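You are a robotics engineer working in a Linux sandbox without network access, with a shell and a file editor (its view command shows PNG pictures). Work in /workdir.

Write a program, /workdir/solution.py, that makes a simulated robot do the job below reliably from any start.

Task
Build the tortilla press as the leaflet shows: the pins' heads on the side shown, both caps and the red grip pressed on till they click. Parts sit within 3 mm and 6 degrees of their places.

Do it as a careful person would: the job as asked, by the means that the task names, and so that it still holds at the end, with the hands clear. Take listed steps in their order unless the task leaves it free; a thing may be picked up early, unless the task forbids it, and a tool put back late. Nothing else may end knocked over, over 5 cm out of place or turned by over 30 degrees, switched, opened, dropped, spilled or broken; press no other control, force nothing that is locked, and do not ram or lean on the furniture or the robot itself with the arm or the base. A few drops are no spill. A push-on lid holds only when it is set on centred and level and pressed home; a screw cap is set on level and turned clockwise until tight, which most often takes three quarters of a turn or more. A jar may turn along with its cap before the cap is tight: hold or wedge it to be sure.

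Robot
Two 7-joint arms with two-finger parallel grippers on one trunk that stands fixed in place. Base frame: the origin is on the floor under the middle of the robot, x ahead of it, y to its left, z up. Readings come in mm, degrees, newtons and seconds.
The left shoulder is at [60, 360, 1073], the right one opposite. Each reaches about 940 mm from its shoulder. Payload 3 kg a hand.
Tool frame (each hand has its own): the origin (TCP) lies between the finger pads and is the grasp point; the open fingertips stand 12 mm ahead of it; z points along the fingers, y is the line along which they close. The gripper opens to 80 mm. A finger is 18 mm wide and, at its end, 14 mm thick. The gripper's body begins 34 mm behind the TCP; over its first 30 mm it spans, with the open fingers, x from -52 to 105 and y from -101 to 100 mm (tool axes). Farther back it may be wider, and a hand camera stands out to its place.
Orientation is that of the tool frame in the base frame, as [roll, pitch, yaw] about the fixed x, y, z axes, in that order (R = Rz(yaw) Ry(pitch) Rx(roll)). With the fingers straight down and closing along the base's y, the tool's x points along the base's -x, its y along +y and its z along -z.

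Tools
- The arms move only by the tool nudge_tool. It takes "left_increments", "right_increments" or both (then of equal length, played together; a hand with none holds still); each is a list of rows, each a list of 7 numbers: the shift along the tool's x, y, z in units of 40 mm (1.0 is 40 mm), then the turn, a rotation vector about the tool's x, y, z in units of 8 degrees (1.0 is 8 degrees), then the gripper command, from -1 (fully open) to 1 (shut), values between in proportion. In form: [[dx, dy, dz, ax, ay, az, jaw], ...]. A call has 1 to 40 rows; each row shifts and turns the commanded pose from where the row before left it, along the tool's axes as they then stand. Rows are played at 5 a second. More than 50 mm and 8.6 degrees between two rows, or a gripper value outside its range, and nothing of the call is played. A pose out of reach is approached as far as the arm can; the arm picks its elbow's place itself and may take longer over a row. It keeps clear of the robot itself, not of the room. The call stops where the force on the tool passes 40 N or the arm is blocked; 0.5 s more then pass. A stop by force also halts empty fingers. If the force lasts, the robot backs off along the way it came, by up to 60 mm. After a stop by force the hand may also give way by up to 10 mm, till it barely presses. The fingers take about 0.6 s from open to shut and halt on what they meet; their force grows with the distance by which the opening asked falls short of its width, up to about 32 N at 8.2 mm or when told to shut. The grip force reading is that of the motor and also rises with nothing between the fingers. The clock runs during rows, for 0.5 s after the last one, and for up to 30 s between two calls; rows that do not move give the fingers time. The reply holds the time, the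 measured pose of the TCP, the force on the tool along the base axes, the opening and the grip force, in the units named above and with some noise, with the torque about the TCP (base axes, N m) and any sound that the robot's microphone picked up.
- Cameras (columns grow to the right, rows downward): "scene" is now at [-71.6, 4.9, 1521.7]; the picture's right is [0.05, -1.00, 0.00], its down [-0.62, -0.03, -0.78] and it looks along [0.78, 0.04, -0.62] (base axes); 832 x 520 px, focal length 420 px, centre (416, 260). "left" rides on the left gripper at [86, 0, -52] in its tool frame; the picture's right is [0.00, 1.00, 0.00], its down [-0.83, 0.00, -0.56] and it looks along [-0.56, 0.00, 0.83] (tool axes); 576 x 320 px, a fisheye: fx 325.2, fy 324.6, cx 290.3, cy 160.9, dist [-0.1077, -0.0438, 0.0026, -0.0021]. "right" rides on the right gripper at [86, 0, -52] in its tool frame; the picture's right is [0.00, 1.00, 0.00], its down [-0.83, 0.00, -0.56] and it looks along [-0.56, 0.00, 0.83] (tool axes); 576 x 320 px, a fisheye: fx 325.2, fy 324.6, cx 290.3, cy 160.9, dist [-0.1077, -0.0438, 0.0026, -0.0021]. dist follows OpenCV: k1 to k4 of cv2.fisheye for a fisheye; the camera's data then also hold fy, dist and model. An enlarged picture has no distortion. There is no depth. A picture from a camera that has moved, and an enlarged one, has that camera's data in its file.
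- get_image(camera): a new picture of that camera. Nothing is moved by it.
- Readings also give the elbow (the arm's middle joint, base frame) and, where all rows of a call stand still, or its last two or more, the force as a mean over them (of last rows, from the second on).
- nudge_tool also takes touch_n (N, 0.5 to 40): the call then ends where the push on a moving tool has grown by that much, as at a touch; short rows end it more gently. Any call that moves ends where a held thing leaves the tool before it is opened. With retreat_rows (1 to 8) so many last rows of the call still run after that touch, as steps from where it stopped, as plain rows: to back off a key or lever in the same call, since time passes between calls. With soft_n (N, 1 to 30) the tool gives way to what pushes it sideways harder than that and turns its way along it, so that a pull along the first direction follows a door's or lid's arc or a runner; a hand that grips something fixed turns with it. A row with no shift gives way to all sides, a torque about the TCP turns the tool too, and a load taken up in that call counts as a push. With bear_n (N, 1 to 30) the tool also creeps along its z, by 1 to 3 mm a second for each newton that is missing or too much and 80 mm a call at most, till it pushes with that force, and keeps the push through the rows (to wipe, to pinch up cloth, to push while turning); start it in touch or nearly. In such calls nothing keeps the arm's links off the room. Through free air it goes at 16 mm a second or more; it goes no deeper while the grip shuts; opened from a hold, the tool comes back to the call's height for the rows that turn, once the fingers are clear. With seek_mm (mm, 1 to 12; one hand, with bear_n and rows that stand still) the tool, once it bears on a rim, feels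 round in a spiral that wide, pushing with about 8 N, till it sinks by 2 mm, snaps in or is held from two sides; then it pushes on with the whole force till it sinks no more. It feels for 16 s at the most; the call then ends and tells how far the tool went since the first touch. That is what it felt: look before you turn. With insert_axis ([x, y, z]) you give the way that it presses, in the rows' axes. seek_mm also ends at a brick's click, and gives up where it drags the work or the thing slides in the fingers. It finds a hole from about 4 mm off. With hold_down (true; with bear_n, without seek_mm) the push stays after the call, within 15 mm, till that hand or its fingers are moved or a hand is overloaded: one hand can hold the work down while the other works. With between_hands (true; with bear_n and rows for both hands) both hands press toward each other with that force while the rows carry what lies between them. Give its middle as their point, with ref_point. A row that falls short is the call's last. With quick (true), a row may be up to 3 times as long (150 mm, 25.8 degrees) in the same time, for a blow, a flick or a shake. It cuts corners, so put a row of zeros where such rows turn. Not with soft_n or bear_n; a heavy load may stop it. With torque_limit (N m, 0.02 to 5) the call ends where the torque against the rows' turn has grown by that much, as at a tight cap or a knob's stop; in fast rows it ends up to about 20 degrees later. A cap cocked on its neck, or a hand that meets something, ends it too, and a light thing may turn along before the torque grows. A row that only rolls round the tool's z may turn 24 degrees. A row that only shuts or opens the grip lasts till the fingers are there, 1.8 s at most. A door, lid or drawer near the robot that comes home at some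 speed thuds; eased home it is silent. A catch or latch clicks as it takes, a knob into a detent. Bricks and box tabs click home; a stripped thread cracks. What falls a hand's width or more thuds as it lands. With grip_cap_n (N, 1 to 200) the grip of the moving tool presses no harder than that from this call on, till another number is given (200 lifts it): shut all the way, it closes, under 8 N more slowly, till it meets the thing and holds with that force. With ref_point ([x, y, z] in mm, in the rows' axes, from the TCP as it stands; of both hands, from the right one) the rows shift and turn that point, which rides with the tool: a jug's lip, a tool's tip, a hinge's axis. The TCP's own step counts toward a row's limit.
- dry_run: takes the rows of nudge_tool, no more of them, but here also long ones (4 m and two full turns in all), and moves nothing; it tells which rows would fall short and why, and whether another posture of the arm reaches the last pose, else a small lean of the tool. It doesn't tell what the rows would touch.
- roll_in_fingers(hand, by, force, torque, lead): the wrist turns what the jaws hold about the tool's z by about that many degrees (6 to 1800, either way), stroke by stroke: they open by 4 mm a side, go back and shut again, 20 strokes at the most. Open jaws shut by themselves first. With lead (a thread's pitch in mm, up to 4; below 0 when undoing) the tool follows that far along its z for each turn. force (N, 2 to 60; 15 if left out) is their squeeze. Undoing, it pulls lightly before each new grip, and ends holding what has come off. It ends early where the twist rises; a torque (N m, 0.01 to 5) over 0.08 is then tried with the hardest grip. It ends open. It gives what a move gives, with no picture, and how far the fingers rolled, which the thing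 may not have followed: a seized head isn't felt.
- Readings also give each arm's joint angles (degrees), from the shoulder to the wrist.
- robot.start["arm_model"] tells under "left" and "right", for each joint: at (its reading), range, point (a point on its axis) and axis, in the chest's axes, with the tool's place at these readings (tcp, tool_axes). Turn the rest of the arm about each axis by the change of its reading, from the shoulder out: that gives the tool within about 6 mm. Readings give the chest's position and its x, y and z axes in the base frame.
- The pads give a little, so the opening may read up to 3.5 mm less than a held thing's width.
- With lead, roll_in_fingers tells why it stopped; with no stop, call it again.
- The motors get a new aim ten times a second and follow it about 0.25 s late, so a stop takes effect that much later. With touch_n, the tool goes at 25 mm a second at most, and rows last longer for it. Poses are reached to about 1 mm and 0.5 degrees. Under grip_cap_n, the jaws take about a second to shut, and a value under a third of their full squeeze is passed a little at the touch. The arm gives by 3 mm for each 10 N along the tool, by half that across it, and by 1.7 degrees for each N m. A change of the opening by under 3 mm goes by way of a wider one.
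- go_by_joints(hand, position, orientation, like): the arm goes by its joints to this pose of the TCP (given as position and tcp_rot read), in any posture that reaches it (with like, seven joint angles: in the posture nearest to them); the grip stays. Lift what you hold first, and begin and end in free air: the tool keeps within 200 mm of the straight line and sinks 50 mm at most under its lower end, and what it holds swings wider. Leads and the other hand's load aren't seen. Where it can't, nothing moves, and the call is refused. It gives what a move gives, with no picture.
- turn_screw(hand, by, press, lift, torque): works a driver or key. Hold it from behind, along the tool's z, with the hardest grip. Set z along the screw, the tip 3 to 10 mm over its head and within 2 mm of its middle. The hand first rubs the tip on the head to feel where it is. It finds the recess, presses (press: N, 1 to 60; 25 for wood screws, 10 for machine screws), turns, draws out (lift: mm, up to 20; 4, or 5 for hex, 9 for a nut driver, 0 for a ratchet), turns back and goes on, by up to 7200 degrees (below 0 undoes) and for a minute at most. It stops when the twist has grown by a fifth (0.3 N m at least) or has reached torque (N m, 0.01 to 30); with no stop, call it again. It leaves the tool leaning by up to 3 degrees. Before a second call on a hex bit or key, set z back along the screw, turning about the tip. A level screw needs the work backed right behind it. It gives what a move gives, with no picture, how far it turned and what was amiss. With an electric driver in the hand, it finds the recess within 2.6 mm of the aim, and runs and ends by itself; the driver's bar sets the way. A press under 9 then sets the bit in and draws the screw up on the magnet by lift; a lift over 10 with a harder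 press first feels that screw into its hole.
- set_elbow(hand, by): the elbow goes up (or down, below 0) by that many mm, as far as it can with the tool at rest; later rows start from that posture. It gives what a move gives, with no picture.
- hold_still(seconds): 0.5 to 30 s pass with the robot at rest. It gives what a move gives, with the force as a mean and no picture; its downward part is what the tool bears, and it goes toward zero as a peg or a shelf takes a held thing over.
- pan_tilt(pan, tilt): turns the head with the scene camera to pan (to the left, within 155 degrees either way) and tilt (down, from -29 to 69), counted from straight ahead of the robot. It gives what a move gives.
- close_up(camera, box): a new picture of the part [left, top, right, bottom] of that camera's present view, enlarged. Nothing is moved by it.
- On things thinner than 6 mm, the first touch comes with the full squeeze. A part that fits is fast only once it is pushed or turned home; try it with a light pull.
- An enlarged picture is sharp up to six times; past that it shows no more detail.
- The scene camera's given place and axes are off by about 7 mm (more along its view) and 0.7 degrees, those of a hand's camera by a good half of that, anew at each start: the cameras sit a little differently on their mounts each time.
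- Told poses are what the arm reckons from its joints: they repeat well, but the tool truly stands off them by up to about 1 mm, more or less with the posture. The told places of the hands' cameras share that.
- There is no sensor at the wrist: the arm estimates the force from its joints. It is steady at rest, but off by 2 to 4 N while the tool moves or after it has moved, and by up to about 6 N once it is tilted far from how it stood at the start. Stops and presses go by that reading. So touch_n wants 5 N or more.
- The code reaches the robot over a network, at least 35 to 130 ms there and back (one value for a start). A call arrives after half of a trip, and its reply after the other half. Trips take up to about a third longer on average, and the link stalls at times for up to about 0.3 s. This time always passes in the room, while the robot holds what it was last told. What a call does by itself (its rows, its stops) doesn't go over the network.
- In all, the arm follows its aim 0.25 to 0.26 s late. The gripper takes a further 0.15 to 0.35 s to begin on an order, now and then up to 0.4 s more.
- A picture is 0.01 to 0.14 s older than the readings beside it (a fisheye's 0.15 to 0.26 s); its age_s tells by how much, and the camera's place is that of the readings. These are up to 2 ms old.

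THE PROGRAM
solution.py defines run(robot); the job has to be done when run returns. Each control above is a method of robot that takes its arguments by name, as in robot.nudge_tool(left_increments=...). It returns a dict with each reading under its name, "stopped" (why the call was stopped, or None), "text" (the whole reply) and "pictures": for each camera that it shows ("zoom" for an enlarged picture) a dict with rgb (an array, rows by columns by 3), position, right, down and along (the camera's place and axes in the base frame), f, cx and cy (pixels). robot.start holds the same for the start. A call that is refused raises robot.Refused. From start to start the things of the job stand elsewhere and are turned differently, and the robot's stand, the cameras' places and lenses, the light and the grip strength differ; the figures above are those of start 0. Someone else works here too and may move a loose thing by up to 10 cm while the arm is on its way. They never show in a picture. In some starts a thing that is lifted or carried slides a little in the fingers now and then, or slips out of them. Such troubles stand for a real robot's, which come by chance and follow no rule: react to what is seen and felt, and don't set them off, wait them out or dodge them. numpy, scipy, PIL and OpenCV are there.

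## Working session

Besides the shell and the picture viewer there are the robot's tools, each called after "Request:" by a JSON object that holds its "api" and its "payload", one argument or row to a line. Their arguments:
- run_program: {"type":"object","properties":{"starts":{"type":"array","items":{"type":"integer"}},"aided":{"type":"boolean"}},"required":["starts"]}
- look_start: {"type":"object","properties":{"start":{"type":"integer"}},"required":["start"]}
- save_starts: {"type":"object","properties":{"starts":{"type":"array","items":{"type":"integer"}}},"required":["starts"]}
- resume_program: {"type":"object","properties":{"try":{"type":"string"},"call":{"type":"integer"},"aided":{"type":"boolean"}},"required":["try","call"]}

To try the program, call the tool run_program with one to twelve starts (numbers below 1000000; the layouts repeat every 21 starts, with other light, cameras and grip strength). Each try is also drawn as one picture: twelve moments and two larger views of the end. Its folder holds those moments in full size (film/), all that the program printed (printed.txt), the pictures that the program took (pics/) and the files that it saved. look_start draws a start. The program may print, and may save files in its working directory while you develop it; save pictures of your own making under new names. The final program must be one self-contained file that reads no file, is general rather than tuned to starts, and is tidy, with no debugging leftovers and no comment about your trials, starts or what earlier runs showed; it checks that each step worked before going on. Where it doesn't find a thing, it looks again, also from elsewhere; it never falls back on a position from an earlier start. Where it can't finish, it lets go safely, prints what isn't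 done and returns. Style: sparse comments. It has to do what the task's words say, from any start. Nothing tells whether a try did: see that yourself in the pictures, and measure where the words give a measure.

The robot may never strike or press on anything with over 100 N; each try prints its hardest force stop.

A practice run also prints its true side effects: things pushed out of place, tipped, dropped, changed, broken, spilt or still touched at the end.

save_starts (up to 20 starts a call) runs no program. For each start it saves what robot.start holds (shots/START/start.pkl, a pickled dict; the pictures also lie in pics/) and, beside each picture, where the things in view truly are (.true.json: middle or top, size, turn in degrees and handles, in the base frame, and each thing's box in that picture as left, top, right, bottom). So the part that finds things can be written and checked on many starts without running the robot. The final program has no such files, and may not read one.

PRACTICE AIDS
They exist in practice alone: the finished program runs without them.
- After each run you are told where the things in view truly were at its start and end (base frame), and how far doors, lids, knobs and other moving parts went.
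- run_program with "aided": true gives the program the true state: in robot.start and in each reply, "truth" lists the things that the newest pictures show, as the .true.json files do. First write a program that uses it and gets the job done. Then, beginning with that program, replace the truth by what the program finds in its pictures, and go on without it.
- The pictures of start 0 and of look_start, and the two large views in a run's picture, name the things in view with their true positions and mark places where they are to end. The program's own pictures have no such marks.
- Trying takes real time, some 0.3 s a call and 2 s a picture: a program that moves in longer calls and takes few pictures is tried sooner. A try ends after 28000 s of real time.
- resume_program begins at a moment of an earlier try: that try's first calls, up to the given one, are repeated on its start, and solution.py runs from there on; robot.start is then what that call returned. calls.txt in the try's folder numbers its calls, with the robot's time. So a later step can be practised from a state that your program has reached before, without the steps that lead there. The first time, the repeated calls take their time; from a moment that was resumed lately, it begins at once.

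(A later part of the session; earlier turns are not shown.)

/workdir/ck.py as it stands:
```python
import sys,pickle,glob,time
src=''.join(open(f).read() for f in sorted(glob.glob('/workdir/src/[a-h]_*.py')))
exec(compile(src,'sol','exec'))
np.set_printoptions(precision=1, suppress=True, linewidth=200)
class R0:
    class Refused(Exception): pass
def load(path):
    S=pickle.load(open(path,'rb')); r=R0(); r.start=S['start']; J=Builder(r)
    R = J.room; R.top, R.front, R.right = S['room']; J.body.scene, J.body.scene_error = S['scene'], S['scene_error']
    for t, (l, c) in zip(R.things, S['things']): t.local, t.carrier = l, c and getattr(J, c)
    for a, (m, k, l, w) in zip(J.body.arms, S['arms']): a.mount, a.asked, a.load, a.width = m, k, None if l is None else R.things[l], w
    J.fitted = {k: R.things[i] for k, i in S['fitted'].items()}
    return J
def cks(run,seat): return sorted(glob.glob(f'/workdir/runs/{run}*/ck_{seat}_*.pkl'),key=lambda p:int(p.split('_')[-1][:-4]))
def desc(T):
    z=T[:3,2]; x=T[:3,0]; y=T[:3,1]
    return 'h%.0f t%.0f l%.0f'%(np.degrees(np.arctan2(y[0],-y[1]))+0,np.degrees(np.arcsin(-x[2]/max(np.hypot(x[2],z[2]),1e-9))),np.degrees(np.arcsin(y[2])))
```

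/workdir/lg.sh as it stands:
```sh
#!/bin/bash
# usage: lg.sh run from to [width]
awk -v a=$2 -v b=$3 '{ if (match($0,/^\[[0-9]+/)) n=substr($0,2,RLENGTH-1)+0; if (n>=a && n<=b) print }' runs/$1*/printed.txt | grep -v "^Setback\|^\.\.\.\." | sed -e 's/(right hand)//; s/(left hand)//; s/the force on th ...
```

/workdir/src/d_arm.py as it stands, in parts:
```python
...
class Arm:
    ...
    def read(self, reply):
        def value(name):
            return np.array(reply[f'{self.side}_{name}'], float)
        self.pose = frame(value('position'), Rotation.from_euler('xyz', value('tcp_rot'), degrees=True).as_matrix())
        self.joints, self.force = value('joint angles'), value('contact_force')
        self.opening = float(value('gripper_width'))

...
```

Request:
{"api": "run_program", "payload": {
  "starts": [91,92,93,94,95,96,97,98,99,100,101,102],
  "aided": true
}}

```text
start 91: the program ran to its end; ended at 593 s after 297 calls; force stops 1, the hardest at 40 N; side effects: none; picture: runs/040_start91/film.png
truly, at the start (base frame, mm): press base middle [796.0, 15.0, 970.0], turned -1.0 degrees; top plate middle [657.0, 247.0, 940.0], turned 104.0 degrees; pressure block middle [595.0, 437.0, 930.0], turned -129.0 degrees; press lever middle [791.0, -124.0, 926.0], turned -174.0 degrees; pivot pin middle [783.0, -258.0, 930.0], turned 78.0 degrees; pivot pin middle [838.0, -269.0, 930.0], turned 78.0 degrees; lever grip middle [582.0, -146.0, 929.0], turned 180.0 degrees; pin cap middle [657.0, -294.0, 924.0], turned 26.0 degrees; pin cap middle [561.0, -354.0, 924.0], turned 10.0 degrees; tortilla press leaflet middle [879.0, 360.0, 1048.0], turned -90.0 degrees; pin rest middle [808.0, -276.0, 923.0], turned -102.0 degrees
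truly, at the end (base frame, mm): press base middle [646.0, 61.0, 970.0], turned -3.0 degrees; top plate middle [628.0, 62.0, 973.0], turned -3.0 degrees; pressure block middle [700.0, 59.0, 983.0], turned 177.0 degrees; press lever middle [637.0, 62.0, 1009.0], turned -4.0 degrees; pivot pin middle [752.0, 53.0, 1008.0], turned -3.0 degrees; pivot pin middle [537.0, 63.0, 977.0], turned -3.0 degrees; lever grip middle [495.0, 68.0, 1009.0], turned -76.0 degrees; pin cap middle [754.0, 99.0, 1008.0], turned -3.0 degrees; pin cap middle [539.0, 109.0, 977.0], turned -3.0 degrees
truly, parts that move: wrap drawer slides from 0 (shut) to 357 (open) mm: 0 at the start, 0 to 0 on the way, 0 at the end; baking tool drawer slides from 0 (shut) to 357 (open) mm: 0 at the start, 0 to 0 on the way, 0 at the end
press is built.
.......................................................................................................................................................................................................
.......................................................................................................................................................................................................
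.......................................................................................................................................................................................................
.......................................................................................................................................................................................................
.......................................................................................................................................................................................................
.......................................................................................................................................................................................................
.......................................................................................................................................................................................................
.......................................................................................................................................................................................................
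.......................................................................................................................................................................................................
.......................................................................................................................................................................................................
.......................................................................................................................................................................................................
.......................................................................................................................................................................................................

[297 593s] END 8 [] pp 0.2 lp 0.4 lc 0.9 bb 0.7 ll 1.8 hp 1.1 hc 0.9 gg 1.2 cpu 36

start 92: the program ran to its end; ended at 682 s after 356 calls; force stops 0; side effects: none; picture: runs/040_start92/film.png
truly, at the start (base frame, mm): press base middle [766.0, 23.0, 970.0], turned 171.0 degrees; top plate middle [696.0, 296.0, 940.0], turned -99.0 degrees; pressure block middle [624.0, 499.0, 930.0], turned -60.0 degrees; press lever middle [759.0, -110.0, 926.0], turned -180.0 degrees; pivot pin middle [751.0, -293.0, 930.0], turned 58.0 degrees; pivot pin middle [798.0, -322.0, 930.0], turned 58.0 degrees; lever grip middle [784.0, -199.0, 929.0], turned 171.0 degrees; pin cap middle [608.0, -186.0, 924.0], turned 5.0 degrees; pin cap middle [675.0, -217.0, 924.0], turned -21.0 degrees; pin rest middle [767.0, -319.0, 923.0], turned -122.0 degrees; tortilla press leaflet middle [917.0, 388.0, 1048.0], turned -88.0 degrees
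truly, at the end (base frame, mm): press base middle [692.0, 97.0, 970.0], turned 6.0 degrees; top plate middle [674.0, 95.0, 973.0], turned 6.0 degrees; pressure block middle [746.0, 102.0, 983.0], turned 5.0 degrees; press lever middle [682.0, 97.0, 1009.0], turned 6.0 degrees; pivot pin middle [798.0, 104.0, 1008.0], turned 6.0 degrees; pivot pin middle [584.0, 82.0, 977.0], turned 6.0 degrees; lever grip middle [541.0, 82.0, 1009.0], turned -76.0 degrees; pin cap middle [579.0, 128.0, 977.0], turned 6.0 degrees; pin cap middle [793.0, 151.0, 1008.0], turned 6.0 degrees
truly, parts that move: wrap drawer slides from 0 (shut) to 357 (open) mm: 0 at the start, 0 to 0 on the way, 0 at the end; baking tool drawer slides from 0 (shut) to 357 (open) mm: 0 at the start, 0 to 0 on the way, 0 at the end
press is built.
.......................................................................................................................................................................................................
.......................................................................................................................................................................................................
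.......................................................................................................................................................................................................
.......................................................................................................................................................................................................
.......................................................................................................................................................................................................
.......................................................................................................................................................................................................
.......................................................................................................................................................................................................
.......................................................................................................................................................................................................
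.......................................................................................................................................................................................................
.......................................................................................................................................................................................................
.......................................................................................................................................................................................................
.......................................................................................................................................................................................................

[356 682s] END 8 [] pp 0.3 lp 1.1 lc 1.4 bb 0.6 ll 1.3 hp 1.1 hc 0.7 gg 0.6 cpu 42

start 93: the program ran to its end; ended at 751 s after 378 calls; force stops 0; side effects: none; picture: runs/040_start93/film.png
truly, at the start (base frame, mm): press base middle [781.0, 39.0, 970.0], turned -175.0 degrees; top plate middle [641.0, 263.0, 940.0], turned 178.0 degrees; pressure block middle [600.0, 415.0, 930.0], turned 62.0 degrees; press lever middle [736.0, -104.0, 926.0], turned 175.0 degrees; pivot pin middle [733.0, -289.0, 930.0], turned 69.0 degrees; pivot pin middle [785.0, -310.0, 930.0], turned 69.0 degrees; lever grip middle [725.0, -195.0, 929.0], turned 156.0 degrees; pin cap middle [619.0, -220.0, 924.0], turned -1.0 degrees; pin cap middle [570.0, -316.0, 924.0], turned -30.0 degrees; pin rest middle [754.0, -312.0, 923.0], turned -111.0 degrees
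truly, at the end (base frame, mm): press base middle [649.0, 74.0, 970.0], turned 4.0 degrees; top plate middle [632.0, 73.0, 973.0], turned 3.0 degrees; pressure block middle [703.0, 77.0, 983.0], turned -177.0 degrees; press lever middle [639.0, 75.0, 1009.0], turned 5.0 degrees; pivot pin middle [755.0, 77.0, 1008.0], turned 4.0 degrees; pivot pin middle [540.0, 65.0, 977.0], turned 3.0 degrees; lever grip middle [498.0, 66.0, 1009.0], turned 90.0 degrees; pin cap middle [538.0, 111.0, 977.0], turned 3.0 degrees; pin cap middle [752.0, 124.0, 1008.0], turned 3.0 degrees
truly, parts that move: wrap drawer slides from 0 (shut) to 357 (open) mm: 0 at the start, 0 to 0 on the way, 0 at the end; baking tool drawer slides from 0 (shut) to 357 (open) mm: 0 at the start, 0 to 0 on the way, 0 at the end
........................................................................................................................................
.......................................................................................................................................................................................................
.......................................................................................................................................................................................................
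.......................................................................................................................................................................................................
.......................................................................................................................................................................................................
.......................................................................................................................................................................................................
.......................................................................................................................................................................................................
.......................................................................................................................................................................................................
.......................................................................................................................................................................................................
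.......................................................................................................................................................................................................
.......................................................................................................................................................................................................
.......................................................................................................................................................................................................

[378 751s] END 8 ['175 the block is not where it was', '332 the grip has slipped out of the hand'] pp 0.9 lp 0.7 lc 0.6 bb 0.4 ll 1.8 hp 0.9 hc 0.6 gg 1.6 cpu 51

start 94: the program ran to its end; ended at 795 s after 425 calls; force stops 0; side effects: none; picture: runs/040_start94/film.png
truly, at the start (base frame, mm): press base middle [760.0, 13.0, 970.0], turned -1.0 degrees; top plate middle [642.0, 262.0, 940.0], turned 12.0 degrees; pressure block middle [595.0, 560.0, 930.0], turned 10.0 degrees; press lever middle [738.0, -133.0, 926.0], turned 179.0 degrees; pivot pin middle [734.0, -286.0, 930.0], turned 52.0 degrees; pivot pin middle [779.0, -320.0, 930.0], turned 52.0 degrees; lever grip middle [586.0, -199.0, 929.0], turned -167.0 degrees; pin cap middle [622.0, -255.0, 924.0], turned -34.0 degrees; pin cap middle [561.0, -321.0, 924.0], turned 13.0 degrees; tortilla press leaflet middle [879.0, 360.0, 1048.0], turned -90.0 degrees; pin rest middle [748.0, -314.0, 923.0], turned -128.0 degrees
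truly, at the end (base frame, mm): press base middle [651.0, 51.0, 970.0], turned -4.0 degrees; top plate middle [634.0, 52.0, 973.0], turned -5.0 degrees; pressure block middle [705.0, 46.0, 983.0], turned 175.0 degrees; press lever middle [642.0, 52.0, 1009.0], turned -6.0 degrees; pivot pin middle [757.0, 40.0, 1008.0], turned -4.0 degrees; pivot pin middle [542.0, 55.0, 977.0], turned -5.0 degrees; lever grip middle [500.0, 62.0, 1009.0], turned -13.0 degrees; pin cap middle [546.0, 102.0, 977.0], turned -5.0 degrees; pin cap middle [760.0, 87.0, 1008.0], turned 176.0 degrees
truly, parts that move: wrap drawer slides from 0 (shut) to 357 (open) mm: 0 at the start, 0 to 0 on the way, 0 at the end; baking tool drawer slides from 0 (shut) to 357 (open) mm: 0 at the start, 0 to 0 on the way, 0 at the end
............................................
.......................................................................................................................................................................................................
.......................................................................................................................................................................................................
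.......................................................................................................................................................................................................
.......................................................................................................................................................................................................
.......................................................................................................................................................................................................
.......................................................................................................................................................................................................
.......................................................................................................................................................................................................
.......................................................................................................................................................................................................
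.......................................................................................................................................................................................................
.......................................................................................................................................................................................................
.......................................................................................................................................................................................................

[425 795s] END 8 ['96 the pin has slipped out of the hand', '155 the cap has slipped out of the hand', '234 the block has slipped out of the hand', '335 the cap has slipped out of the hand'] pp 0.9 lp 0.8 lc 0.9 bb 1.2 ll 1.8 hp 1.4 hc 0.9 gg 0.9 cpu 59

start 95: the program ran to its end; ended at 769 s after 376 calls; force stops 0; side effects: none; picture: runs/040_start95/film.png
truly, at the start (base frame, mm): press base middle [698.0, 74.0, 970.0], turned 170.0 degrees; top plate middle [657.0, 393.0, 940.0], turned 76.0 degrees; pressure block middle [676.0, 585.0, 930.0], turned -136.0 degrees; press lever middle [709.0, -60.0, 926.0], turned 180.0 degrees; pivot pin middle [835.0, -153.0, 930.0], turned 116.0 degrees; pivot pin middle [885.0, -128.0, 930.0], turned 116.0 degrees; lever grip middle [706.0, -154.0, 929.0], turned -153.0 degrees; pin cap middle [754.0, -224.0, 924.0], turned 19.0 degrees; pin cap middle [657.0, -281.0, 924.0], turned 33.0 degrees
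truly, at the end (base frame, mm): press base middle [648.0, 122.0, 970.0], turned 2.0 degrees; top plate middle [630.0, 121.0, 973.0], turned 2.0 degrees; pressure block middle [701.0, 124.0, 983.0], turned 2.0 degrees; press lever middle [638.0, 122.0, 1009.0], turned 2.0 degrees; pivot pin middle [753.0, 122.0, 1008.0], turned 2.0 degrees; pivot pin middle [539.0, 114.0, 977.0], turned 2.0 degrees; lever grip middle [496.0, 116.0, 1009.0], turned 82.0 degrees; pin cap middle [537.0, 161.0, 977.0], turned 2.0 degrees; pin cap middle [752.0, 169.0, 1008.0], turned 2.0 degrees
truly, parts that move: wrap drawer slides from 0 (shut) to 357 (open) mm: 0 at the start, 0 to 0 on the way, 0 at the end; baking tool drawer slides from 0 (shut) to 357 (open) mm: 0 at the start, 0 to 0 on the way, 0 at the end
press is built.
.......................................................................................................................................................................................................
.......................................................................................................................................................................................................
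.......................................................................................................................................................................................................
.......................................................................................................................................................................................................
.......................................................................................................................................................................................................
.......................................................................................................................................................................................................
.......................................................................................................................................................................................................
.......................................................................................................................................................................................................
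.......................................................................................................................................................................................................
.......................................................................................................................................................................................................
.......................................................................................................................................................................................................
.......................................................................................................................................................................................................

[376 769s] END 8 [] pp 0.4 lp 0.9 lc 0.6 bb 0.8 ll 0.9 hp 0.9 hc 0.7 gg 0.4 cpu 72

start 96: the program ran to its end; ended at 703 s after 329 calls; force stops 0; side effects: none; picture: runs/040_start96/film.png
truly, at the start (base frame, mm): press base middle [756.0, 135.0, 970.0], turned -7.0 degrees; top plate middle [650.0, 454.0, 940.0], turned -98.0 degrees; pressure block middle [614.0, 660.0, 930.0], turned 48.0 degrees; press lever middle [740.0, -16.0, 926.0], turned 172.0 degrees; pivot pin middle [855.0, -113.0, 930.0], turned 80.0 degrees; pivot pin middle [910.0, -123.0, 930.0], turned 80.0 degrees; lever grip middle [645.0, -93.0, 929.0], turned -165.0 degrees; pin cap middle [724.0, -218.0, 924.0], turned 32.0 degrees; pin cap middle [679.0, -285.0, 924.0], turned -20.0 degrees; pin rest middle [881.0, -132.0, 923.0], turned -100.0 degrees; tortilla press leaflet middle [876.0, 466.0, 1048.0], turned -88.0 degrees
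truly, at the end (base frame, mm): press base middle [641.0, 174.0, 970.0], turned -1.0 degrees; top plate middle [624.0, 174.0, 973.0], turned -1.0 degrees; pressure block middle [696.0, 173.0, 983.0], turned 179.0 degrees; press lever middle [632.0, 174.0, 1009.0], turned -3.0 degrees; pivot pin middle [533.0, 172.0, 977.0], turned 179.0 degrees; pivot pin middle [747.0, 169.0, 1008.0], turned -1.0 degrees; lever grip middle [490.0, 175.0, 1009.0], turned 75.0 degrees; pin cap middle [534.0, 219.0, 977.0], turned -1.0 degrees; pin cap middle [748.0, 216.0, 1008.0], turned -1.0 degrees; fridge door middle [351.0, -719.0, 1262.0], turned to 0.0 degrees (shut 0.0, open 112.0)
truly, parts that move: fridge door turns from 0 (shut) to 112 (open) degrees: 0 at the start, 0 to 0 on the way, 0 at the end; wrap drawer slides from 0 (shut) to 357 (open) mm: 0 at the start, 0 to 0 on the way, 0 at the end; baking tool drawer slides from 0 (shut) to 357 (open) mm: 0 at the start, 0 to 0 on the way, 0 at the end
press is built.
.......................................................................................................................................................................................................
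.......................................................................................................................................................................................................
.......................................................................................................................................................................................................
.......................................................................................................................................................................................................
.......................................................................................................................................................................................................
.......................................................................................................................................................................................................
.......................................................................................................................................................................................................
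.......................................................................................................................................................................................................
.......................................................................................................................................................................................................
.......................................................................................................................................................................................................
.......................................................................................................................................................................................................
.......................................................................................................................................................................................................

[329 703s] END 8 [] pp 1.0 lp 1.6 lc 1.5 bb 1.2 ll 1.8 hp 0.9 hc 1.1 gg 2.2 cpu 77

start 97: the program ran to its end; ended at 689 s after 362 calls; force stops 1, the hardest at 40 N; side effects: none; picture: runs/040_start97/film.png
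truly, at the start (base frame, mm): press base middle [822.0, -21.0, 970.0], turned -6.0 degrees; top plate middle [765.0, 238.0, 940.0], turned -96.0 degrees; pressure block middle [740.0, 471.0, 930.0], turned -12.0 degrees; press lever middle [798.0, -172.0, 926.0], turned 177.0 degrees; pivot pin middle [783.0, -331.0, 930.0], turned 104.0 degrees; pivot pin middle [837.0, -318.0, 930.0], turned 104.0 degrees; lever grip middle [690.0, -240.0, 929.0], turned -166.0 degrees; pin cap middle [647.0, -298.0, 924.0], turned -22.0 degrees; pin cap middle [691.0, -409.0, 924.0], turned 10.0 degrees; pin rest middle [813.0, -338.0, 923.0], turned -76.0 degrees
truly, at the end (base frame, mm): press base middle [738.0, 6.0, 970.0], turned -6.0 degrees; top plate middle [722.0, 8.0, 973.0], turned -6.0 degrees; pressure block middle [793.0, 0.0, 983.0], turned 173.0 degrees; press lever middle [728.0, 7.0, 1009.0], turned -5.0 degrees; pivot pin middle [843.0, -8.0, 1008.0], turned -6.0 degrees; pivot pin middle [629.0, 14.0, 977.0], turned -6.0 degrees; lever grip middle [587.0, 22.0, 1009.0], turned 35.0 degrees; pin cap middle [848.0, 38.0, 1008.0], turned -6.0 degrees; pin cap middle [634.0, 60.0, 977.0], turned -6.0 degrees
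truly, parts that move: wrap drawer slides from 0 (shut) to 357 (open) mm: 0 at the start, 0 to 0 on the way, 0 at the end; baking tool drawer slides from 0 (shut) to 357 (open) mm: 0 at the start, 0 to 0 on the way, 0 at the end
........................................................................................................................................
.......................................................................................................................................................................................................
.......................................................................................................................................................................................................
.......................................................................................................................................................................................................
.......................................................................................................................................................................................................
.......................................................................................................................................................................................................
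.......................................................................................................................................................................................................
.......................................................................................................................................................................................................
.......................................................................................................................................................................................................
.......................................................................................................................................................................................................
.......................................................................................................................................................................................................
.......................................................................................................................................................................................................

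[362 689s] END 8 ['22 the base met something', '146 go_by_joints was refused: it found no way th'] pp 1.8 lp 0.6 lc 1.0 bb 1.5 ll 0.8 hp 0.8 hc 0.8 gg 0.5 cpu 47

start 98: the program ran to its end; ended at 690 s after 360 calls; force stops 0; side effects: none; picture: runs/040_start98/film.png
truly, at the start (base frame, mm): press base middle [775.0, 21.0, 970.0], turned 178.0 degrees; top plate middle [605.0, 257.0, 940.0], turned 99.0 degrees; pressure block middle [669.0, 453.0, 930.0], turned -158.0 degrees; press lever middle [797.0, -135.0, 926.0], turned 179.0 degrees; pivot pin middle [745.0, -284.0, 930.0], turned 52.0 degrees; pivot pin middle [789.0, -318.0, 930.0], turned 52.0 degrees; lever grip middle [572.0, -123.0, 929.0], turned -179.0 degrees; pin cap middle [637.0, -165.0, 924.0], turned 14.0 degrees; pin cap middle [631.0, -339.0, 924.0], turned 37.0 degrees; pin rest middle [758.0, -312.0, 923.0], turned -128.0 degrees; tortilla press leaflet middle [880.0, 375.0, 1048.0], turned -91.0 degrees
truly, at the end (base frame, mm): press base middle [641.0, 61.0, 970.0], turned -2.0 degrees; top plate middle [624.0, 62.0, 973.0], turned -2.0 degrees; pressure block middle [695.0, 59.0, 983.0], turned -3.0 degrees; press lever middle [632.0, 61.0, 1009.0], turned -5.0 degrees; pivot pin middle [747.0, 53.0, 1008.0], turned -2.0 degrees; pivot pin middle [532.0, 63.0, 977.0], turned -2.0 degrees; lever grip middle [490.0, 68.0, 1009.0], turned 31.0 degrees; pin cap middle [534.0, 109.0, 977.0], turned -2.0 degrees; pin cap middle [749.0, 100.0, 1008.0], turned -2.0 degrees
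truly, parts that move: wrap drawer slides from 0 (shut) to 357 (open) mm: 0 at the start, 0 to 0 on the way, 0 at the end; baking tool drawer slides from 0 (shut) to 357 (open) mm: 0 at the start, 0 to 0 on the way, 0 at the end
...............................................................................................................................
.......................................................................................................................................................................................................
.......................................................................................................................................................................................................
.......................................................................................................................................................................................................
.......................................................................................................................................................................................................
.......................................................................................................................................................................................................
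.......................................................................................................................................................................................................
.......................................................................................................................................................................................................
.......................................................................................................................................................................................................
.......................................................................................................................................................................................................
.......................................................................................................................................................................................................
.......................................................................................................................................................................................................

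[360 690s] END 8 ['153 the block has slipped out of the hand', '179 the block has slipped out of the hand'] pp 0.9 lp 0.6 lc 0.3 bb 0.3 ll 1.8 hp 1.2 hc 1.1 gg 1.4 cpu 45

start 99: the program ran to its end; ended at 1270 s after 835 calls; force stops 0; side effects: none; picture: runs/040_start99/film.png
truly, at the start (base frame, mm): press base middle [755.0, 22.0, 970.0], turned 5.0 degrees; top plate middle [644.0, 267.0, 940.0], turned -69.0 degrees; pressure block middle [664.0, 503.0, 930.0], turned -172.0 degrees; press lever middle [759.0, -127.0, 926.0], turned 179.0 degrees; pivot pin middle [720.0, -308.0, 930.0], turned 102.0 degrees; pivot pin middle [775.0, -296.0, 930.0], turned 102.0 degrees; lever grip middle [617.0, -197.0, 929.0], turned 165.0 degrees; pin cap middle [621.0, -260.0, 924.0], turned -35.0 degrees; pin cap middle [573.0, -279.0, 924.0], turned -6.0 degrees; pin rest middle [750.0, -315.0, 923.0], turned -78.0 degrees; tortilla press leaflet middle [885.0, 365.0, 1048.0], turned -89.0 degrees
truly, at the end (base frame, mm): press base middle [652.0, 66.0, 970.0], turned 1.0 degrees; top plate middle [634.0, 66.0, 973.0], turned 1.0 degrees; pressure block middle [705.0, 67.0, 983.0], turned 0.0 degrees; press lever middle [642.0, 66.0, 1009.0], turned -1.0 degrees; pivot pin middle [758.0, 65.0, 1008.0], turned 1.0 degrees; pivot pin middle [542.0, 61.0, 977.0], turned 0.0 degrees; lever grip middle [500.0, 64.0, 1009.0], turned -76.0 degrees; pin cap middle [542.0, 108.0, 977.0], turned 0.0 degrees; pin cap middle [757.0, 111.0, 1008.0], turned 1.0 degrees
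truly, parts that move: wrap drawer slides from 0 (shut) to 357 (open) mm: 0 at the start, 0 to 0 on the way, 0 at the end; baking tool drawer slides from 0 (shut) to 357 (open) mm: 0 at the start, 0 to 0 on the way, 0 at the end
....................................................................................................................................................................................................
.......................................................................................................................................................................................................
.......................................................................................................................................................................................................
.......................................................................................................................................................................................................
.......................................................................................................................................................................................................
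.......................................................................................................................................................................................................
.......................................................................................................................................................................................................
.......................................................................................................................................................................................................
.......................................................................................................................................................................................................
.......................................................................................................................................................................................................
.......................................................................................................................................................................................................

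[835 1270s] END 8 ['217 the base is not where it was', '320 the block does not go in', '427 the block does not go in', '460 the block has slipped out of the hand', '574 the block does not go in', '745 the cap has slipped out of the hand'] pp 0.4 lp 0.9 lc 0.7 bb 0.8 ll 0.8 hp 0.8 hc 1.1 gg 1.2 cpu 90

start 100: the program ran to its end; ended at 629 s after 325 calls; force stops 0; side effects: none; picture: runs/040_start100/film.png
truly, at the start (base frame, mm): press base middle [841.0, -30.0, 970.0], turned 2.0 degrees; top plate middle [615.0, 301.0, 940.0], turned -50.0 degrees; pressure block middle [554.0, 102.0, 930.0], turned -108.0 degrees; press lever middle [769.0, -169.0, 926.0], turned 178.0 degrees; pivot pin middle [790.0, -332.0, 930.0], turned 92.0 degrees; pivot pin middle [846.0, -331.0, 930.0], turned 92.0 degrees; lever grip middle [708.0, -234.0, 929.0], turned -167.0 degrees; pin cap middle [585.0, -290.0, 924.0], turned -28.0 degrees; pin cap middle [635.0, -344.0, 924.0], turned 16.0 degrees; pin rest middle [818.0, -345.0, 923.0], turned -88.0 degrees; tortilla press leaflet middle [870.0, 326.0, 1048.0], turned -92.0 degrees
truly, at the end (base frame, mm): press base middle [652.0, -31.0, 970.0], turned 0.0 degrees; top plate middle [635.0, -31.0, 973.0], turned 0.0 degrees; pressure block middle [706.0, -31.0, 983.0], turned 0.0 degrees; press lever middle [643.0, -31.0, 1009.0], turned 0.0 degrees; pivot pin middle [758.0, -34.0, 1008.0], turned 0.0 degrees; pivot pin middle [544.0, -34.0, 977.0], turned 0.0 degrees; lever grip middle [501.0, -30.0, 1009.0], turned -75.0 degrees; pin cap middle [758.0, 12.0, 1008.0], turned 0.0 degrees; pin cap middle [544.0, 13.0, 977.0], turned 0.0 degrees
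truly, parts that move: wrap drawer slides from 0 (shut) to 357 (open) mm: 0 at the start, 0 to 0 on the way, 0 at the end; baking tool drawer slides from 0 (shut) to 357 (open) mm: 0 at the start, 0 to 0 on the way, 0 at the end
press is built.
.......................................................................................................................................................................................................
.......................................................................................................................................................................................................
.......................................................................................................................................................................................................
.......................................................................................................................................................................................................
.......................................................................................................................................................................................................
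.......................................................................................................................................................................................................
.......................................................................................................................................................................................................
.......................................................................................................................................................................................................
.......................................................................................................................................................................................................
.......................................................................................................................................................................................................
.......................................................................................................................................................................................................
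.......................................................................................................................................................................................................

[325 629s] END 8 [] pp 0.9 lp 1.4 lc 1.0 bb 0.4 ll 1.8 hp 1.1 hc 0.5 gg 1.3 cpu 53

start 101: the program ran to its end; ended at 591 s after 286 calls; force stops 0; side effects: none; picture: runs/040_start101/film.png
truly, at the start (base frame, mm): press base middle [811.0, 135.0, 970.0], turned -2.0 degrees; top plate middle [616.0, 406.0, 940.0], turned -79.0 degrees; pressure block middle [708.0, 676.0, 930.0], turned -100.0 degrees; press lever middle [775.0, -26.0, 926.0], turned 176.0 degrees; pivot pin middle [803.0, -201.0, 930.0], turned 94.0 degrees; pivot pin middle [859.0, -197.0, 930.0], turned 94.0 degrees; lever grip middle [738.0, -112.0, 929.0], turned 166.0 degrees; pin cap middle [589.0, -54.0, 924.0], turned -25.0 degrees; pin cap middle [606.0, -107.0, 924.0], turned 18.0 degrees; pin rest middle [832.0, -212.0, 923.0], turned -86.0 degrees
truly, at the end (base frame, mm): press base middle [651.0, 164.0, 970.0], turned -1.0 degrees; top plate middle [634.0, 164.0, 973.0], turned -1.0 degrees; pressure block middle [705.0, 163.0, 983.0], turned -2.0 degrees; press lever middle [642.0, 165.0, 1009.0], turned -2.0 degrees; pivot pin middle [542.0, 162.0, 977.0], turned -1.0 degrees; pivot pin middle [757.0, 159.0, 1008.0], turned -1.0 degrees; lever grip middle [500.0, 166.0, 1009.0], turned -61.0 degrees; pin cap middle [543.0, 209.0, 977.0], turned -1.0 degrees; pin cap middle [757.0, 206.0, 1008.0], turned -1.0 degrees; fridge door middle [351.0, -719.0, 1262.0], turned to 0.0 degrees (shut 0.0, open 112.0)
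truly, parts that move: fridge door turns from 0 (shut) to 112 (open) degrees: 0 at the start, 0 to 0 on the way, 0 at the end; wrap drawer slides from 0 (shut) to 357 (open) mm: 0 at the start, 0 to 0 on the way, 0 at the end; baking tool drawer slides from 0 (shut) to 357 (open) mm: 0 at the start, 0 to 0 on the way, 0 at the end
press is built.
.......................................................................................................................................................................................................
.......................................................................................................................................................................................................
.......................................................................................................................................................................................................
.......................................................................................................................................................................................................
.......................................................................................................................................................................................................
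.......................................................................................................................................................................................................
.......................................................................................................................................................................................................
.......................................................................................................................................................................................................
.......................................................................................................................................................................................................
.......................................................................................................................................................................................................
.......................................................................................................................................................................................................
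.......................................................................................................................................................................................................

[286 591s] END 8 [] pp 0.9 lp 0.7 lc 0.6 bb 0.3 ll 2.0 hp 0.9 hc 0.2 gg 1.3 cpu 36

start 102: the program ran to its end; ended at 659 s after 347 calls; force stops 0; side effects: none; picture: runs/040_start102/film.png
truly, at the start (base frame, mm): press base middle [808.0, -21.0, 970.0], turned -6.0 degrees; top plate middle [650.0, 270.0, 940.0], turned 169.0 degrees; pressure block middle [704.0, 480.0, 930.0], turned -26.0 degrees; press lever middle [728.0, -166.0, 926.0], turned 177.0 degrees; pivot pin middle [719.0, -368.0, 930.0], turned 127.0 degrees; pivot pin middle [763.0, -335.0, 930.0], turned 127.0 degrees; lever grip middle [596.0, -253.0, 929.0], turned -178.0 degrees; pin cap middle [611.0, -298.0, 924.0], turned -18.0 degrees; pin cap middle [629.0, -417.0, 924.0], turned -10.0 degrees; pin rest middle [749.0, -362.0, 923.0], turned -53.0 degrees
truly, at the end (base frame, mm): press base middle [638.0, 8.0, 970.0], turned -7.0 degrees; top plate middle [620.0, 10.0, 973.0], turned -7.0 degrees; pressure block middle [691.0, 1.0, 983.0], turned 173.0 degrees; press lever middle [628.0, 9.0, 1009.0], turned -12.0 degrees; pivot pin middle [742.0, -8.0, 1008.0], turned -7.0 degrees; pivot pin middle [529.0, 18.0, 977.0], turned -7.0 degrees; lever grip middle [487.0, 26.0, 1009.0], turned -83.0 degrees; pin cap middle [748.0, 39.0, 1008.0], turned -7.0 degrees; pin cap middle [534.0, 64.0, 977.0], turned -7.0 degrees
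truly, parts that move: wrap drawer slides from 0 (shut) to 357 (open) mm: 0 at the start, 0 to 0 on the way, 0 at the end; baking tool drawer slides from 0 (shut) to 357 (open) mm: 0 at the start, 0 to 0 on the way, 0 at the end
press is built.
.......................................................................................................................................................................................................
.......................................................................................................................................................................................................
.......................................................................................................................................................................................................
.......................................................................................................................................................................................................
.......................................................................................................................................................................................................
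.......................................................................................................................................................................................................
.......................................................................................................................................................................................................
.......................................................................................................................................................................................................
.......................................................................................................................................................................................................
.......................................................................................................................................................................................................
.......................................................................................................................................................................................................
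.......................................................................................................................................................................................................

[347 658s] END 8 [] pp 0.2 lp 0.5 lc 0.6 bb 0.9 ll 0.8 hp 0.8 hc 0.5 gg 0.5 cpu 40
```

```bash
cd /workdir && ./lg.sh 040_start99 200 262 175 | grep -v "best_fit\|match\|\] \(leaflet\|rest\|cap\|pin\|grip\|lever\) " | cut -c1-175 | head -75
```

```text
[200 357s] holds block w 55.6 [0.4 0. 2.3] joints [-20.7 19.7 7.7 110.2 -3.1 50. -3.3]
[200 357s] slide_in left block 1.5 -2.5
[202 368s] sight left block
[203 368s] fit refit base [203] 0.77 moved [-0.7 -0.7 0.1] [-0. 0.1 -0. ]
[203 368s] fit refit plate [203] 0.80 moved [1. 0. 0.1] [-0. 0. 0.1]
[204 368s] fit sight base [204] 0.82 moved [ 0.1 -0.4 0.1] [ 0. -0.1 0.1]
[205 368s] in base [ 3.1 -0.5 15.2] r[ 9.5 -0.4 179.3] err [1.5 0.6 2.6] yaw -0 tilt 1 | base err [-0.3 0.8 1.7] yaw 0 tilt 0
[208 371s] sight left block
[209 371s] fit refit base [209] 0.85 moved [-0.4 -0.5 0.3] [-0. 0. 0.]
[209 371s] fit refit plate [209] 0.93 moved [ 0.4 0.1 -0. ] [-0. 0.1 -0.1]
[210 371s] fit sight base [210] 0.82 moved [-0.4 -0.5 0.1] [ 0. -0.1 0.1]
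[211 371s] in base [ 0.2 -0.3 18.1] r[ -6.8 0.1 179.6] err [-0.7 0.5 0.7] yaw 0 tilt 5 | base err [-0.7 0.3 2. ] yaw 0 tilt 0
[214 380s] sight left block
[215 380s] fit refit base [215] 0.36 moved [ 1.2 -4. 0.1] [ 0. -0. -0.3]
[215 380s] fit refit plate [215] 0.82 moved [ 3.6 4.9 -0.4] [ 0.1 -0. 3.7]
[216 380s] fit sight base [216] 0.46 moved [ 2.4 -4.7 -0. ] [ 0. -0. -0.1]
[217 380s] SETBACK the base is not where it was
[217 380s] free_hands
[218 382s] put_down left
[221 395s] nudge 17 t6 l [698. 199.4 945.7] F[-1.9 0.5 1.7] w55.6 
[221 395s] let_go left
[223 398s] let_go left
[226 407s] overview
[230 407s] top 915.4 front 502.0 right -456.0
[230 407s] base [651.4 66.1 915.8] 1 err [-0.6 0. 2. ] yaw 0 tilt 0
[230 407s] plate [638.3 70.6 948.1] 4 err [5.3 5.5 0.1] yaw 4 tilt 0
[230 407s] block [697. 200. 930.4] -90 err [-1. 1. 0.4] yaw 1 tilt 0
[230 407s] review
[230 407s] locate base
[231 413s] inspect left base 25 0.7
[234 413s] -> [651.9 67.2 915.6] 1.0 err [-0.1 1.2 1.8] yaw 0 tilt 0
[234 413s] measure plate plate
[234 413s] fit refit plate [232] 0.94 moved [-5.3 0.5 0.1] [-0.3 -0.5 -0.3]
[234 413s] error plate True [ 4.8 -0.8 -0. ] 0.8946807127419045 err [5.9 1.1 0.2] yaw 0 tilt 0 | base err [-0.1 1.2 1.8] yaw 0 tilt 0
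[234 413s] measure pin low pin
[234 413s] fit refit pin [232] 0.83 moved [-0.5 0. -0. ] [ 0.2 1. -0.2]
[234 413s] error low pin True [-0.6 0. -0. ] 1.0998331887753143 err [0.3 1.2 1.4] yaw 1 tilt 90 | base err [-0.1 1.2 1.8] yaw 0 tilt 0
[234 413s] measure cap low cap
[234 413s] fit refit cap [232] 0.90 moved [-0.2 0. -0.1] [ -0.2 -18.7 -0. ]
[234 413s] error low cap True [-0.2 0. -0.1] 0.5816251823260046 err [-0.1 0.8 1.1] yaw 1 tilt 90 | base err [-0.1 1.2 1.8] yaw 0 tilt 0
[234 413s] STEP block cpu 30
[234 413s] review
[234 413s] locate base
[235 415s] inspect left base 25 0.7
[238 415s] -> [652.1 67.2 915.3] 1.0 err [0.1 1.1 1.5] yaw 0 tilt 0
[238 415s] measure plate plate
[238 415s] fit refit plate [236] 0.94 moved [-5.3 0.1 -0. ] [-0.2 -0.3 0.1]
[238 415s] error plate True [ 4.8 -0.7 -0. ] 0.7673183526295205 err [ 6.1 1.1 -0.1] yaw 0 tilt 0 | base err [0.1 1.1 1.5] yaw 0 tilt 0
[238 415s] measure pin low pin
[238 415s] fit refit pin [236] 0.86 moved [-0. -0.1 -0. ] [ 0.1 -0.4 0.1]
[238 415s] error low pin True [-0.6 -0.1 -0. ] 1.136226100243586 err [0.5 0.9 1. ] yaw 1 tilt 90 | base err [0.1 1.1 1.5] yaw 0 tilt 0
[238 415s] measure cap low cap
[238 415s] fit refit cap [236] 0.92 moved [-1.1 -0.2 -0. ] [-0.4 -5.3 0.8]
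[238 415s] error low cap True [-1.2 -0.1 -0.1] 1.2693271118830418 err [-1. 0.5 0.8] yaw 2 tilt 90 | base err [0.1 1.1 1.5] yaw 0 tilt 0
[238 415s] pick left block
[239 423s] inspect left block 14
[240 423s] -> [697.6 199.7 930.7] -90.4 err [-0.4 0.7 0.7] yaw 1 tilt 0
[241 425s] inspect left block 5
[242 425s] -> [698.1 199.9 930.9] -90.5 err [0.1 0.9 0.9] yaw 1 tilt 0
[246 432s] nudge 11 t8 l [698. 200.2 937.5] F[0.8 0.2 0.4] w71.5 
[249 436s] holds block w 55.9 [-0.4 -0. 6.8] joints [ -5.9 27. 22.7 100.4 -12.4 54.9 -68.5]
[249 436s] slide_in left block 1.5 -2.5
[250 444s] sight left block
[251 444s] fit refit base [251] 0.82 moved [-0.9 -0.4 0.4] [-0.1 -0. -0. ]
[251 444s] fit refit plate [251] 0.73 moved [ 0.3 -0.5 -0.2] [ 0. 0. -0.1]
[252 444s] fit sight base [252] 0.81 moved [ 0.4 -0.3 0. ] [ 0.1 -0. -0. ]
[253 444s] in base [ 5.2 -1.8 26.4] r[ -0. -0.3 179.3] err [-0.7 0.9 0.8] yaw 0 tilt 0 | base err [-0.8 0.7 1.9] yaw 0 tilt 0
[255 448s] nudge 17 t8 l [ 710.5 65.7 1003.7] F[-0.3 -1.5 0.3] w55.9 stopped in row 10 : TOUCHc
[257 450s] sight left block
[258 450s] fit refit base [258] 0.81 moved [ 0. -0.3 0.3] [-0. -0. 0.]
[258 450s] fit refit plate [258] 0.71 moved [ 0.6 0. -0.2] [-0. 0. 0.]
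[259 450s] fit sight base [259] 0.81 moved [ 0.1 -0.2 0.1] [ 0. -0. 0.]
[260 450s] in base [ 5. -1.8 27.1] r[ 0.1 -0.1 179. ] err [0.1 0.7 0.8] yaw 0 tilt 0 | base err [-0.8 0.4 2.2] yaw 0 tilt 0
```

```bash
cd /workdir && grep -h -B7 -A3 "passed its limit" runs/040_start91/printed.txt runs/040_start97/printed.txt | grep -v "match" | sed 's/  */ /g' | cut -c1-210
```

```text
[84 177s] holds cap w 21.1 [-2.4 -0. 4.7] joints [ 6.6 1.4 -3.2 136.9 -17.3 41.3 94.7]
[84 177s] put_down right
[85 177s] fit best_fit cap [85] 1.00 moved [ 0.1 -0.1 -0.1] [ 0.2 -0.2 0.1]
[85 177s] fit best_fit cap [85] 0.69 moved [ 1.7 -0. -1.3] [ 0.1 0.1 -0. ]
[85 177s] fit best_fit cap [85] 0.83 moved [ 1.4 -0.1 -0.8] [ 0.2 -0.7 0.2]
[87 188s] nudge 16 {'touch_n': 6} r [595.1 -77. 929.4] F[-0.7 -0.3 2.7] w21.1 
[87 188s] let_go right
[88 189s] nudge 3 r [593.9 -77.8 928.7] F[-0.1 -1.2 0.6] w30.0 stopped in row 1 (right hand): the force on the tool passed its limit 
[89 191s] pick left cap
[91 197s] go_by_joints [-17.3 -34.5 -1.4 122.4 -0.8 91.7 -68.3] like [ 29.1 -43.1 -30.4 121.4 -20.5 96.8 -46.5] got [ 29.3 -43. -30.4 121.3 -20.7 96.9 -46.3]
[92 202s] inspect left cap 14
--
[12 13s] pin [ 784.9 -331.8 930.8] 104 err [ 2. -1.2 0.8] yaw -0 tilt 90
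[12 13s] STEP plate cpu 14
[12 13s] slide_base -2.6645352591003757e-15 -19.750509876599498
[13 25s] inspect right base 10
[15 25s] -> [822. -19.9 916.3] -6.1 err [-0. 1. 2.5] yaw -0 tilt 0
[17 30s] nudge 13 {'touch_n': 8} r [713.5 -8.2 979.9] F[-2.4 -0.3 1.9] w80.0 
[20 34s] nudge 20 r [710.1 -8.4 980.5] F[-10.8 7.4 8.8] w65.8 stopped in row 2 (right hand): the force on the tool passed its limit 
[20 34s] let_go right
[22 39s] SETBACK the base met something
Setback: the base met something.
```

```bash
cd /workdir && python3 - <<'E'
exec(open('/workdir/ck.py').read())
_,M=pickle.load(open('runs/040_start99/moves.pkl','rb'))
for n,b,k,a,st in M:
    if 205<n<215: print(n,len(k['left_increments']),b[0][1][:3,3],desc(b[0][1]),'->',a[0][1][:3,3],desc(a[0][1]))
_,M=pickle.load(open('runs/040_start91/moves.pkl','rb'))
for n,b,k,a,st in M:
    if 85<n<90: print(n,b[1][1][:3,3],desc(b[1][1]),b[1][0],'->',a[1][1][:3,3],desc(a[1][1]),st)
E
grep -h "^\[88 \|^\[20 " runs/040_start91/printed.txt runs/040_start97/printed.txt | cut -c1-400 | head; grep "^88 \|^87 " runs/040_start91/calls.txt | cut -c1-300; python3 - <<'E'
import re,glob
for run in sorted(glob.glob('/workdir/runs/0[34][0-9]_*')):
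    for l in open(run+'/printed.txt'):
        if 'passed its limit' in l and 'nudge' in l and 'SETBACK' not in l: print(run[-12:],re.sub(' +',' ',l)[:95])
E
```

```text
206 2 [ 701.1   57.8 1012.5] h-3 t0 l-0 -> [ 697.9   57.9 1017.6] h-3 t-6 l-0
207 2 [ 697.9   57.9 1017.6] h-3 t-6 l-0 -> [ 696.9   56.8 1016. ] h-3 t-6 l-0
208 2 [ 696.9   56.8 1016. ] h-3 t-6 l-0 -> [ 697.8   57.8 1017.3] h-3 t-6 l-0
212 29 [ 697.8   57.8 1017.3] h-3 t-6 l-0 -> [ 700.3   57.  1019.5] h177 t-1 l-0
213 2 [ 700.3   57.  1019.5] h177 t-1 l-0 -> [ 701.3   55.8 1020.1] h177 t-1 l-0
214 2 [ 701.3   55.8 1020.1] h177 t-1 l-0 -> [ 701.    57.2 1018.8] h177 t-1 l-0
86 [ 559.8 -351.8  951.4] h102 t12 l0 [  6.6   1.4  -3.2 136.9 -17.3  41.3  94.7] -> [595.6 -76.6 943.9] h-135 t11 l0 None
87 [595.6 -76.6 943.9] h-135 t11 l0 [ 15.1  15.1  12.4 122.4   0.7  32.3 -18.6] -> [595.1 -77.  929.4] h-135 t11 l0 None
88 [595.1 -77.  929.4] h-135 t11 l0 [ 15.2  16.6  12.3 123.    0.3  30.1 -18.5] -> [593.9 -77.8 928.7] h-135 t11 l0 stopped in row 1 (right hand): the force on the tool passed its limit at 40 N (the readings are from after the stop); the commanded pose is now the measured one
89 [593.9 -77.8 928.7] h-135 t11 l0 [ 15.2  16.5  12.3 123.2   0.3  30.2 -18.7] -> [588.7 -82.7 968.5] h-135 t11 l0 None
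[88 189s]   nudge 3  r [593.9 -77.8 928.7] F[-0.1 -1.2  0.6] w30.0 stopped in row 1 (right hand): the force on the tool passed its limit 
[20 34s]   nudge 20  r [710.1  -8.4 980.5] F[-10.8   7.4   8.8] w65.8 stopped in row 2 (right hand): the force on the tool passed its limit 
[20 34s] let_go right
[88 165s] inspect right pin 14
87 188.1 s nudge_tool
88 189.2 s nudge_tool
/032_start45 [55 113s] nudge 36 l [672.9 83.5 980. ] F[-4.5 2.6 0.4] w66.0 stopped in row 5 (left hand): the
/032_start45 [76 148s] nudge 33 l [647.3 93.1 980. ] F[-7.6 6. 1.8] w66.0 stopped in row 8 (left hand): the 
/032_start64 [284 582s] nudge 3 r [593. 128.9 928.9] F[-0.4 -0.8 3. ] w32.9 stopped in row 1 (right hand): t
/033_start45 [49 115s] nudge 27 l [666.5 84.5 979.9] F[-2. -0.1 1.3] w66.0 stopped in row 7 (left hand): the
/033_start45 [50 119s] nudge 23 l [599.9 104.1 979.8] F[-3.3 4. 0.9] w66.0 stopped in row 18 (left hand): th
/033_start45 [52 123s] nudge 27 l [589.8 104.8 979.8] F[0.6 1.4 1.5] w66.0 stopped in row 5 (left hand): the
/033_start45 [53 124s] nudge 25 l [596.5 103.6 980. ] F[ 0.1 0.4 -1.4] w66.0 stopped in row 4 (left hand): t
/033_start45 [54 128s] nudge 24 l [640.6 90.7 979.9] F[ 1. -0.4 0. ] w66.0 stopped in row 13 (left hand): th
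/033_start45 [55 131s] nudge 14 l [685.7 78.4 980.3] F[ 0.6 1.4 -0.5] w66.0 stopped in row 13 (left hand): t
/033_start45 [58 141s] nudge 26 l [618.9 97.9 979.9] F[1.8 1.1 2.9] w66.0 stopped in row 11 (left hand): the
/034_start72 [43 86s] nudge 39 l [644.1 29.3 997.8] F[-7.3 2.6 -2.5] w66.1 stopped in row 8 (left hand): the
/034_start73 [305 590s] nudge 16 r [ 463.4 -426.4 1222.6] F[-0.5 5. 0. ] w79.9 stopped in row 8 (right hand)
/034_start73 [320 611s] nudge 16 r [ 461.8 -425.5 1224.7] F[-0.7 5.5 1. ] w79.9 stopped in row 7 (right hand
/034_start73 [335 632s] nudge 16 r [ 463.8 -426.1 1224.4] F[-2.1 4.3 0. ] w79.9 stopped in row 8 (right hand
/034_start73 [350 653s] nudge 16 r [ 462.5 -425.9 1224.3] F[-2.5 4.7 -0.2] w79.9 stopped in row 8 (right han
/034_start73 [365 672s] nudge 16 r [ 460.6 -425.6 1225. ] F[ 0.2 0.3 -0.7] w79.9 stopped in row 8 (right han
/034_start73 [380 693s] nudge 16 r [ 464.2 -425.7 1223.8] F[-1.5 4.3 0.8] w79.9 stopped in row 8 (right hand
/034_start73 [395 714s] nudge 16 r [ 462.1 -425.5 1225.3] F[-0.4 1.5 0.4] w79.9 stopped in row 8 (right hand
/034_start73 [410 735s] nudge 16 r [ 464.9 -426.7 1222.2] F[-0.2 4.1 1.4] w79.9 stopped in row 8 (right hand
/034_start73 [425 756s] nudge 16 r [ 461.7 -425.5 1225.3] F[-1.2 2.8 -0.1] w79.9 stopped in row 8 (right han
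/038_start73 [200 423s] nudge 16 r [ 460.3 -426. 1222.9] F[-0.7 3.3 0.5] w79.9 stopped in row 7 (right hand)
/038_start73 [215 445s] nudge 16 r [ 462.1 -425.7 1226.6] F[-2.8 1.7 1.4] w79.9 stopped in row 7 (right hand
/038_start73 [230 468s] nudge 16 r [ 462.8 -426.3 1223.4] F[0.3 3.4 0.2] w79.9 stopped in row 8 (right hand)
/038_start73 [245 491s] nudge 16 r [ 465.4 -426.7 1223.2] F[-0.8 5.3 3.1] w79.9 stopped in row 8 (right hand
/038_start73 [260 513s] nudge 16 r [ 460.6 -425. 1224.8] F[ 0.1 1.3 -0.6] w79.9 stopped in row 8 (right hand
/038_start73 [275 535s] nudge 16 r [ 462.6 -425.7 1224.4] F[-0.9 1.2 0.9] w79.9 stopped in row 8 (right hand
/038_start73 [290 558s] nudge 16 r [ 465.5 -426.7 1221.4] F[ 0.2 4.8 -0.2] w79.9 stopped in row 8 (right han
/038_start73 [305 579s] nudge 16 r [ 463.7 -426.8 1224.2] F[-0.2 2.9 -1.1] w79.9 stopped in row 7 (right han
/038_start73 [320 601s] nudge 16 r [ 461.8 -425.7 1225.4] F[-2.5 4.2 0.4] w79.9 stopped in row 8 (right hand
/040_start91 [88 189s] nudge 3 r [593.9 -77.8 928.7] F[-0.1 -1.2 0.6] w30.0 stopped in row 1 (right hand): t
/040_start97 [20 34s] nudge 20 r [710.1 -8.4 980.5] F[-10.8 7.4 8.8] w65.8 stopped in row 2 (right hand): th
```

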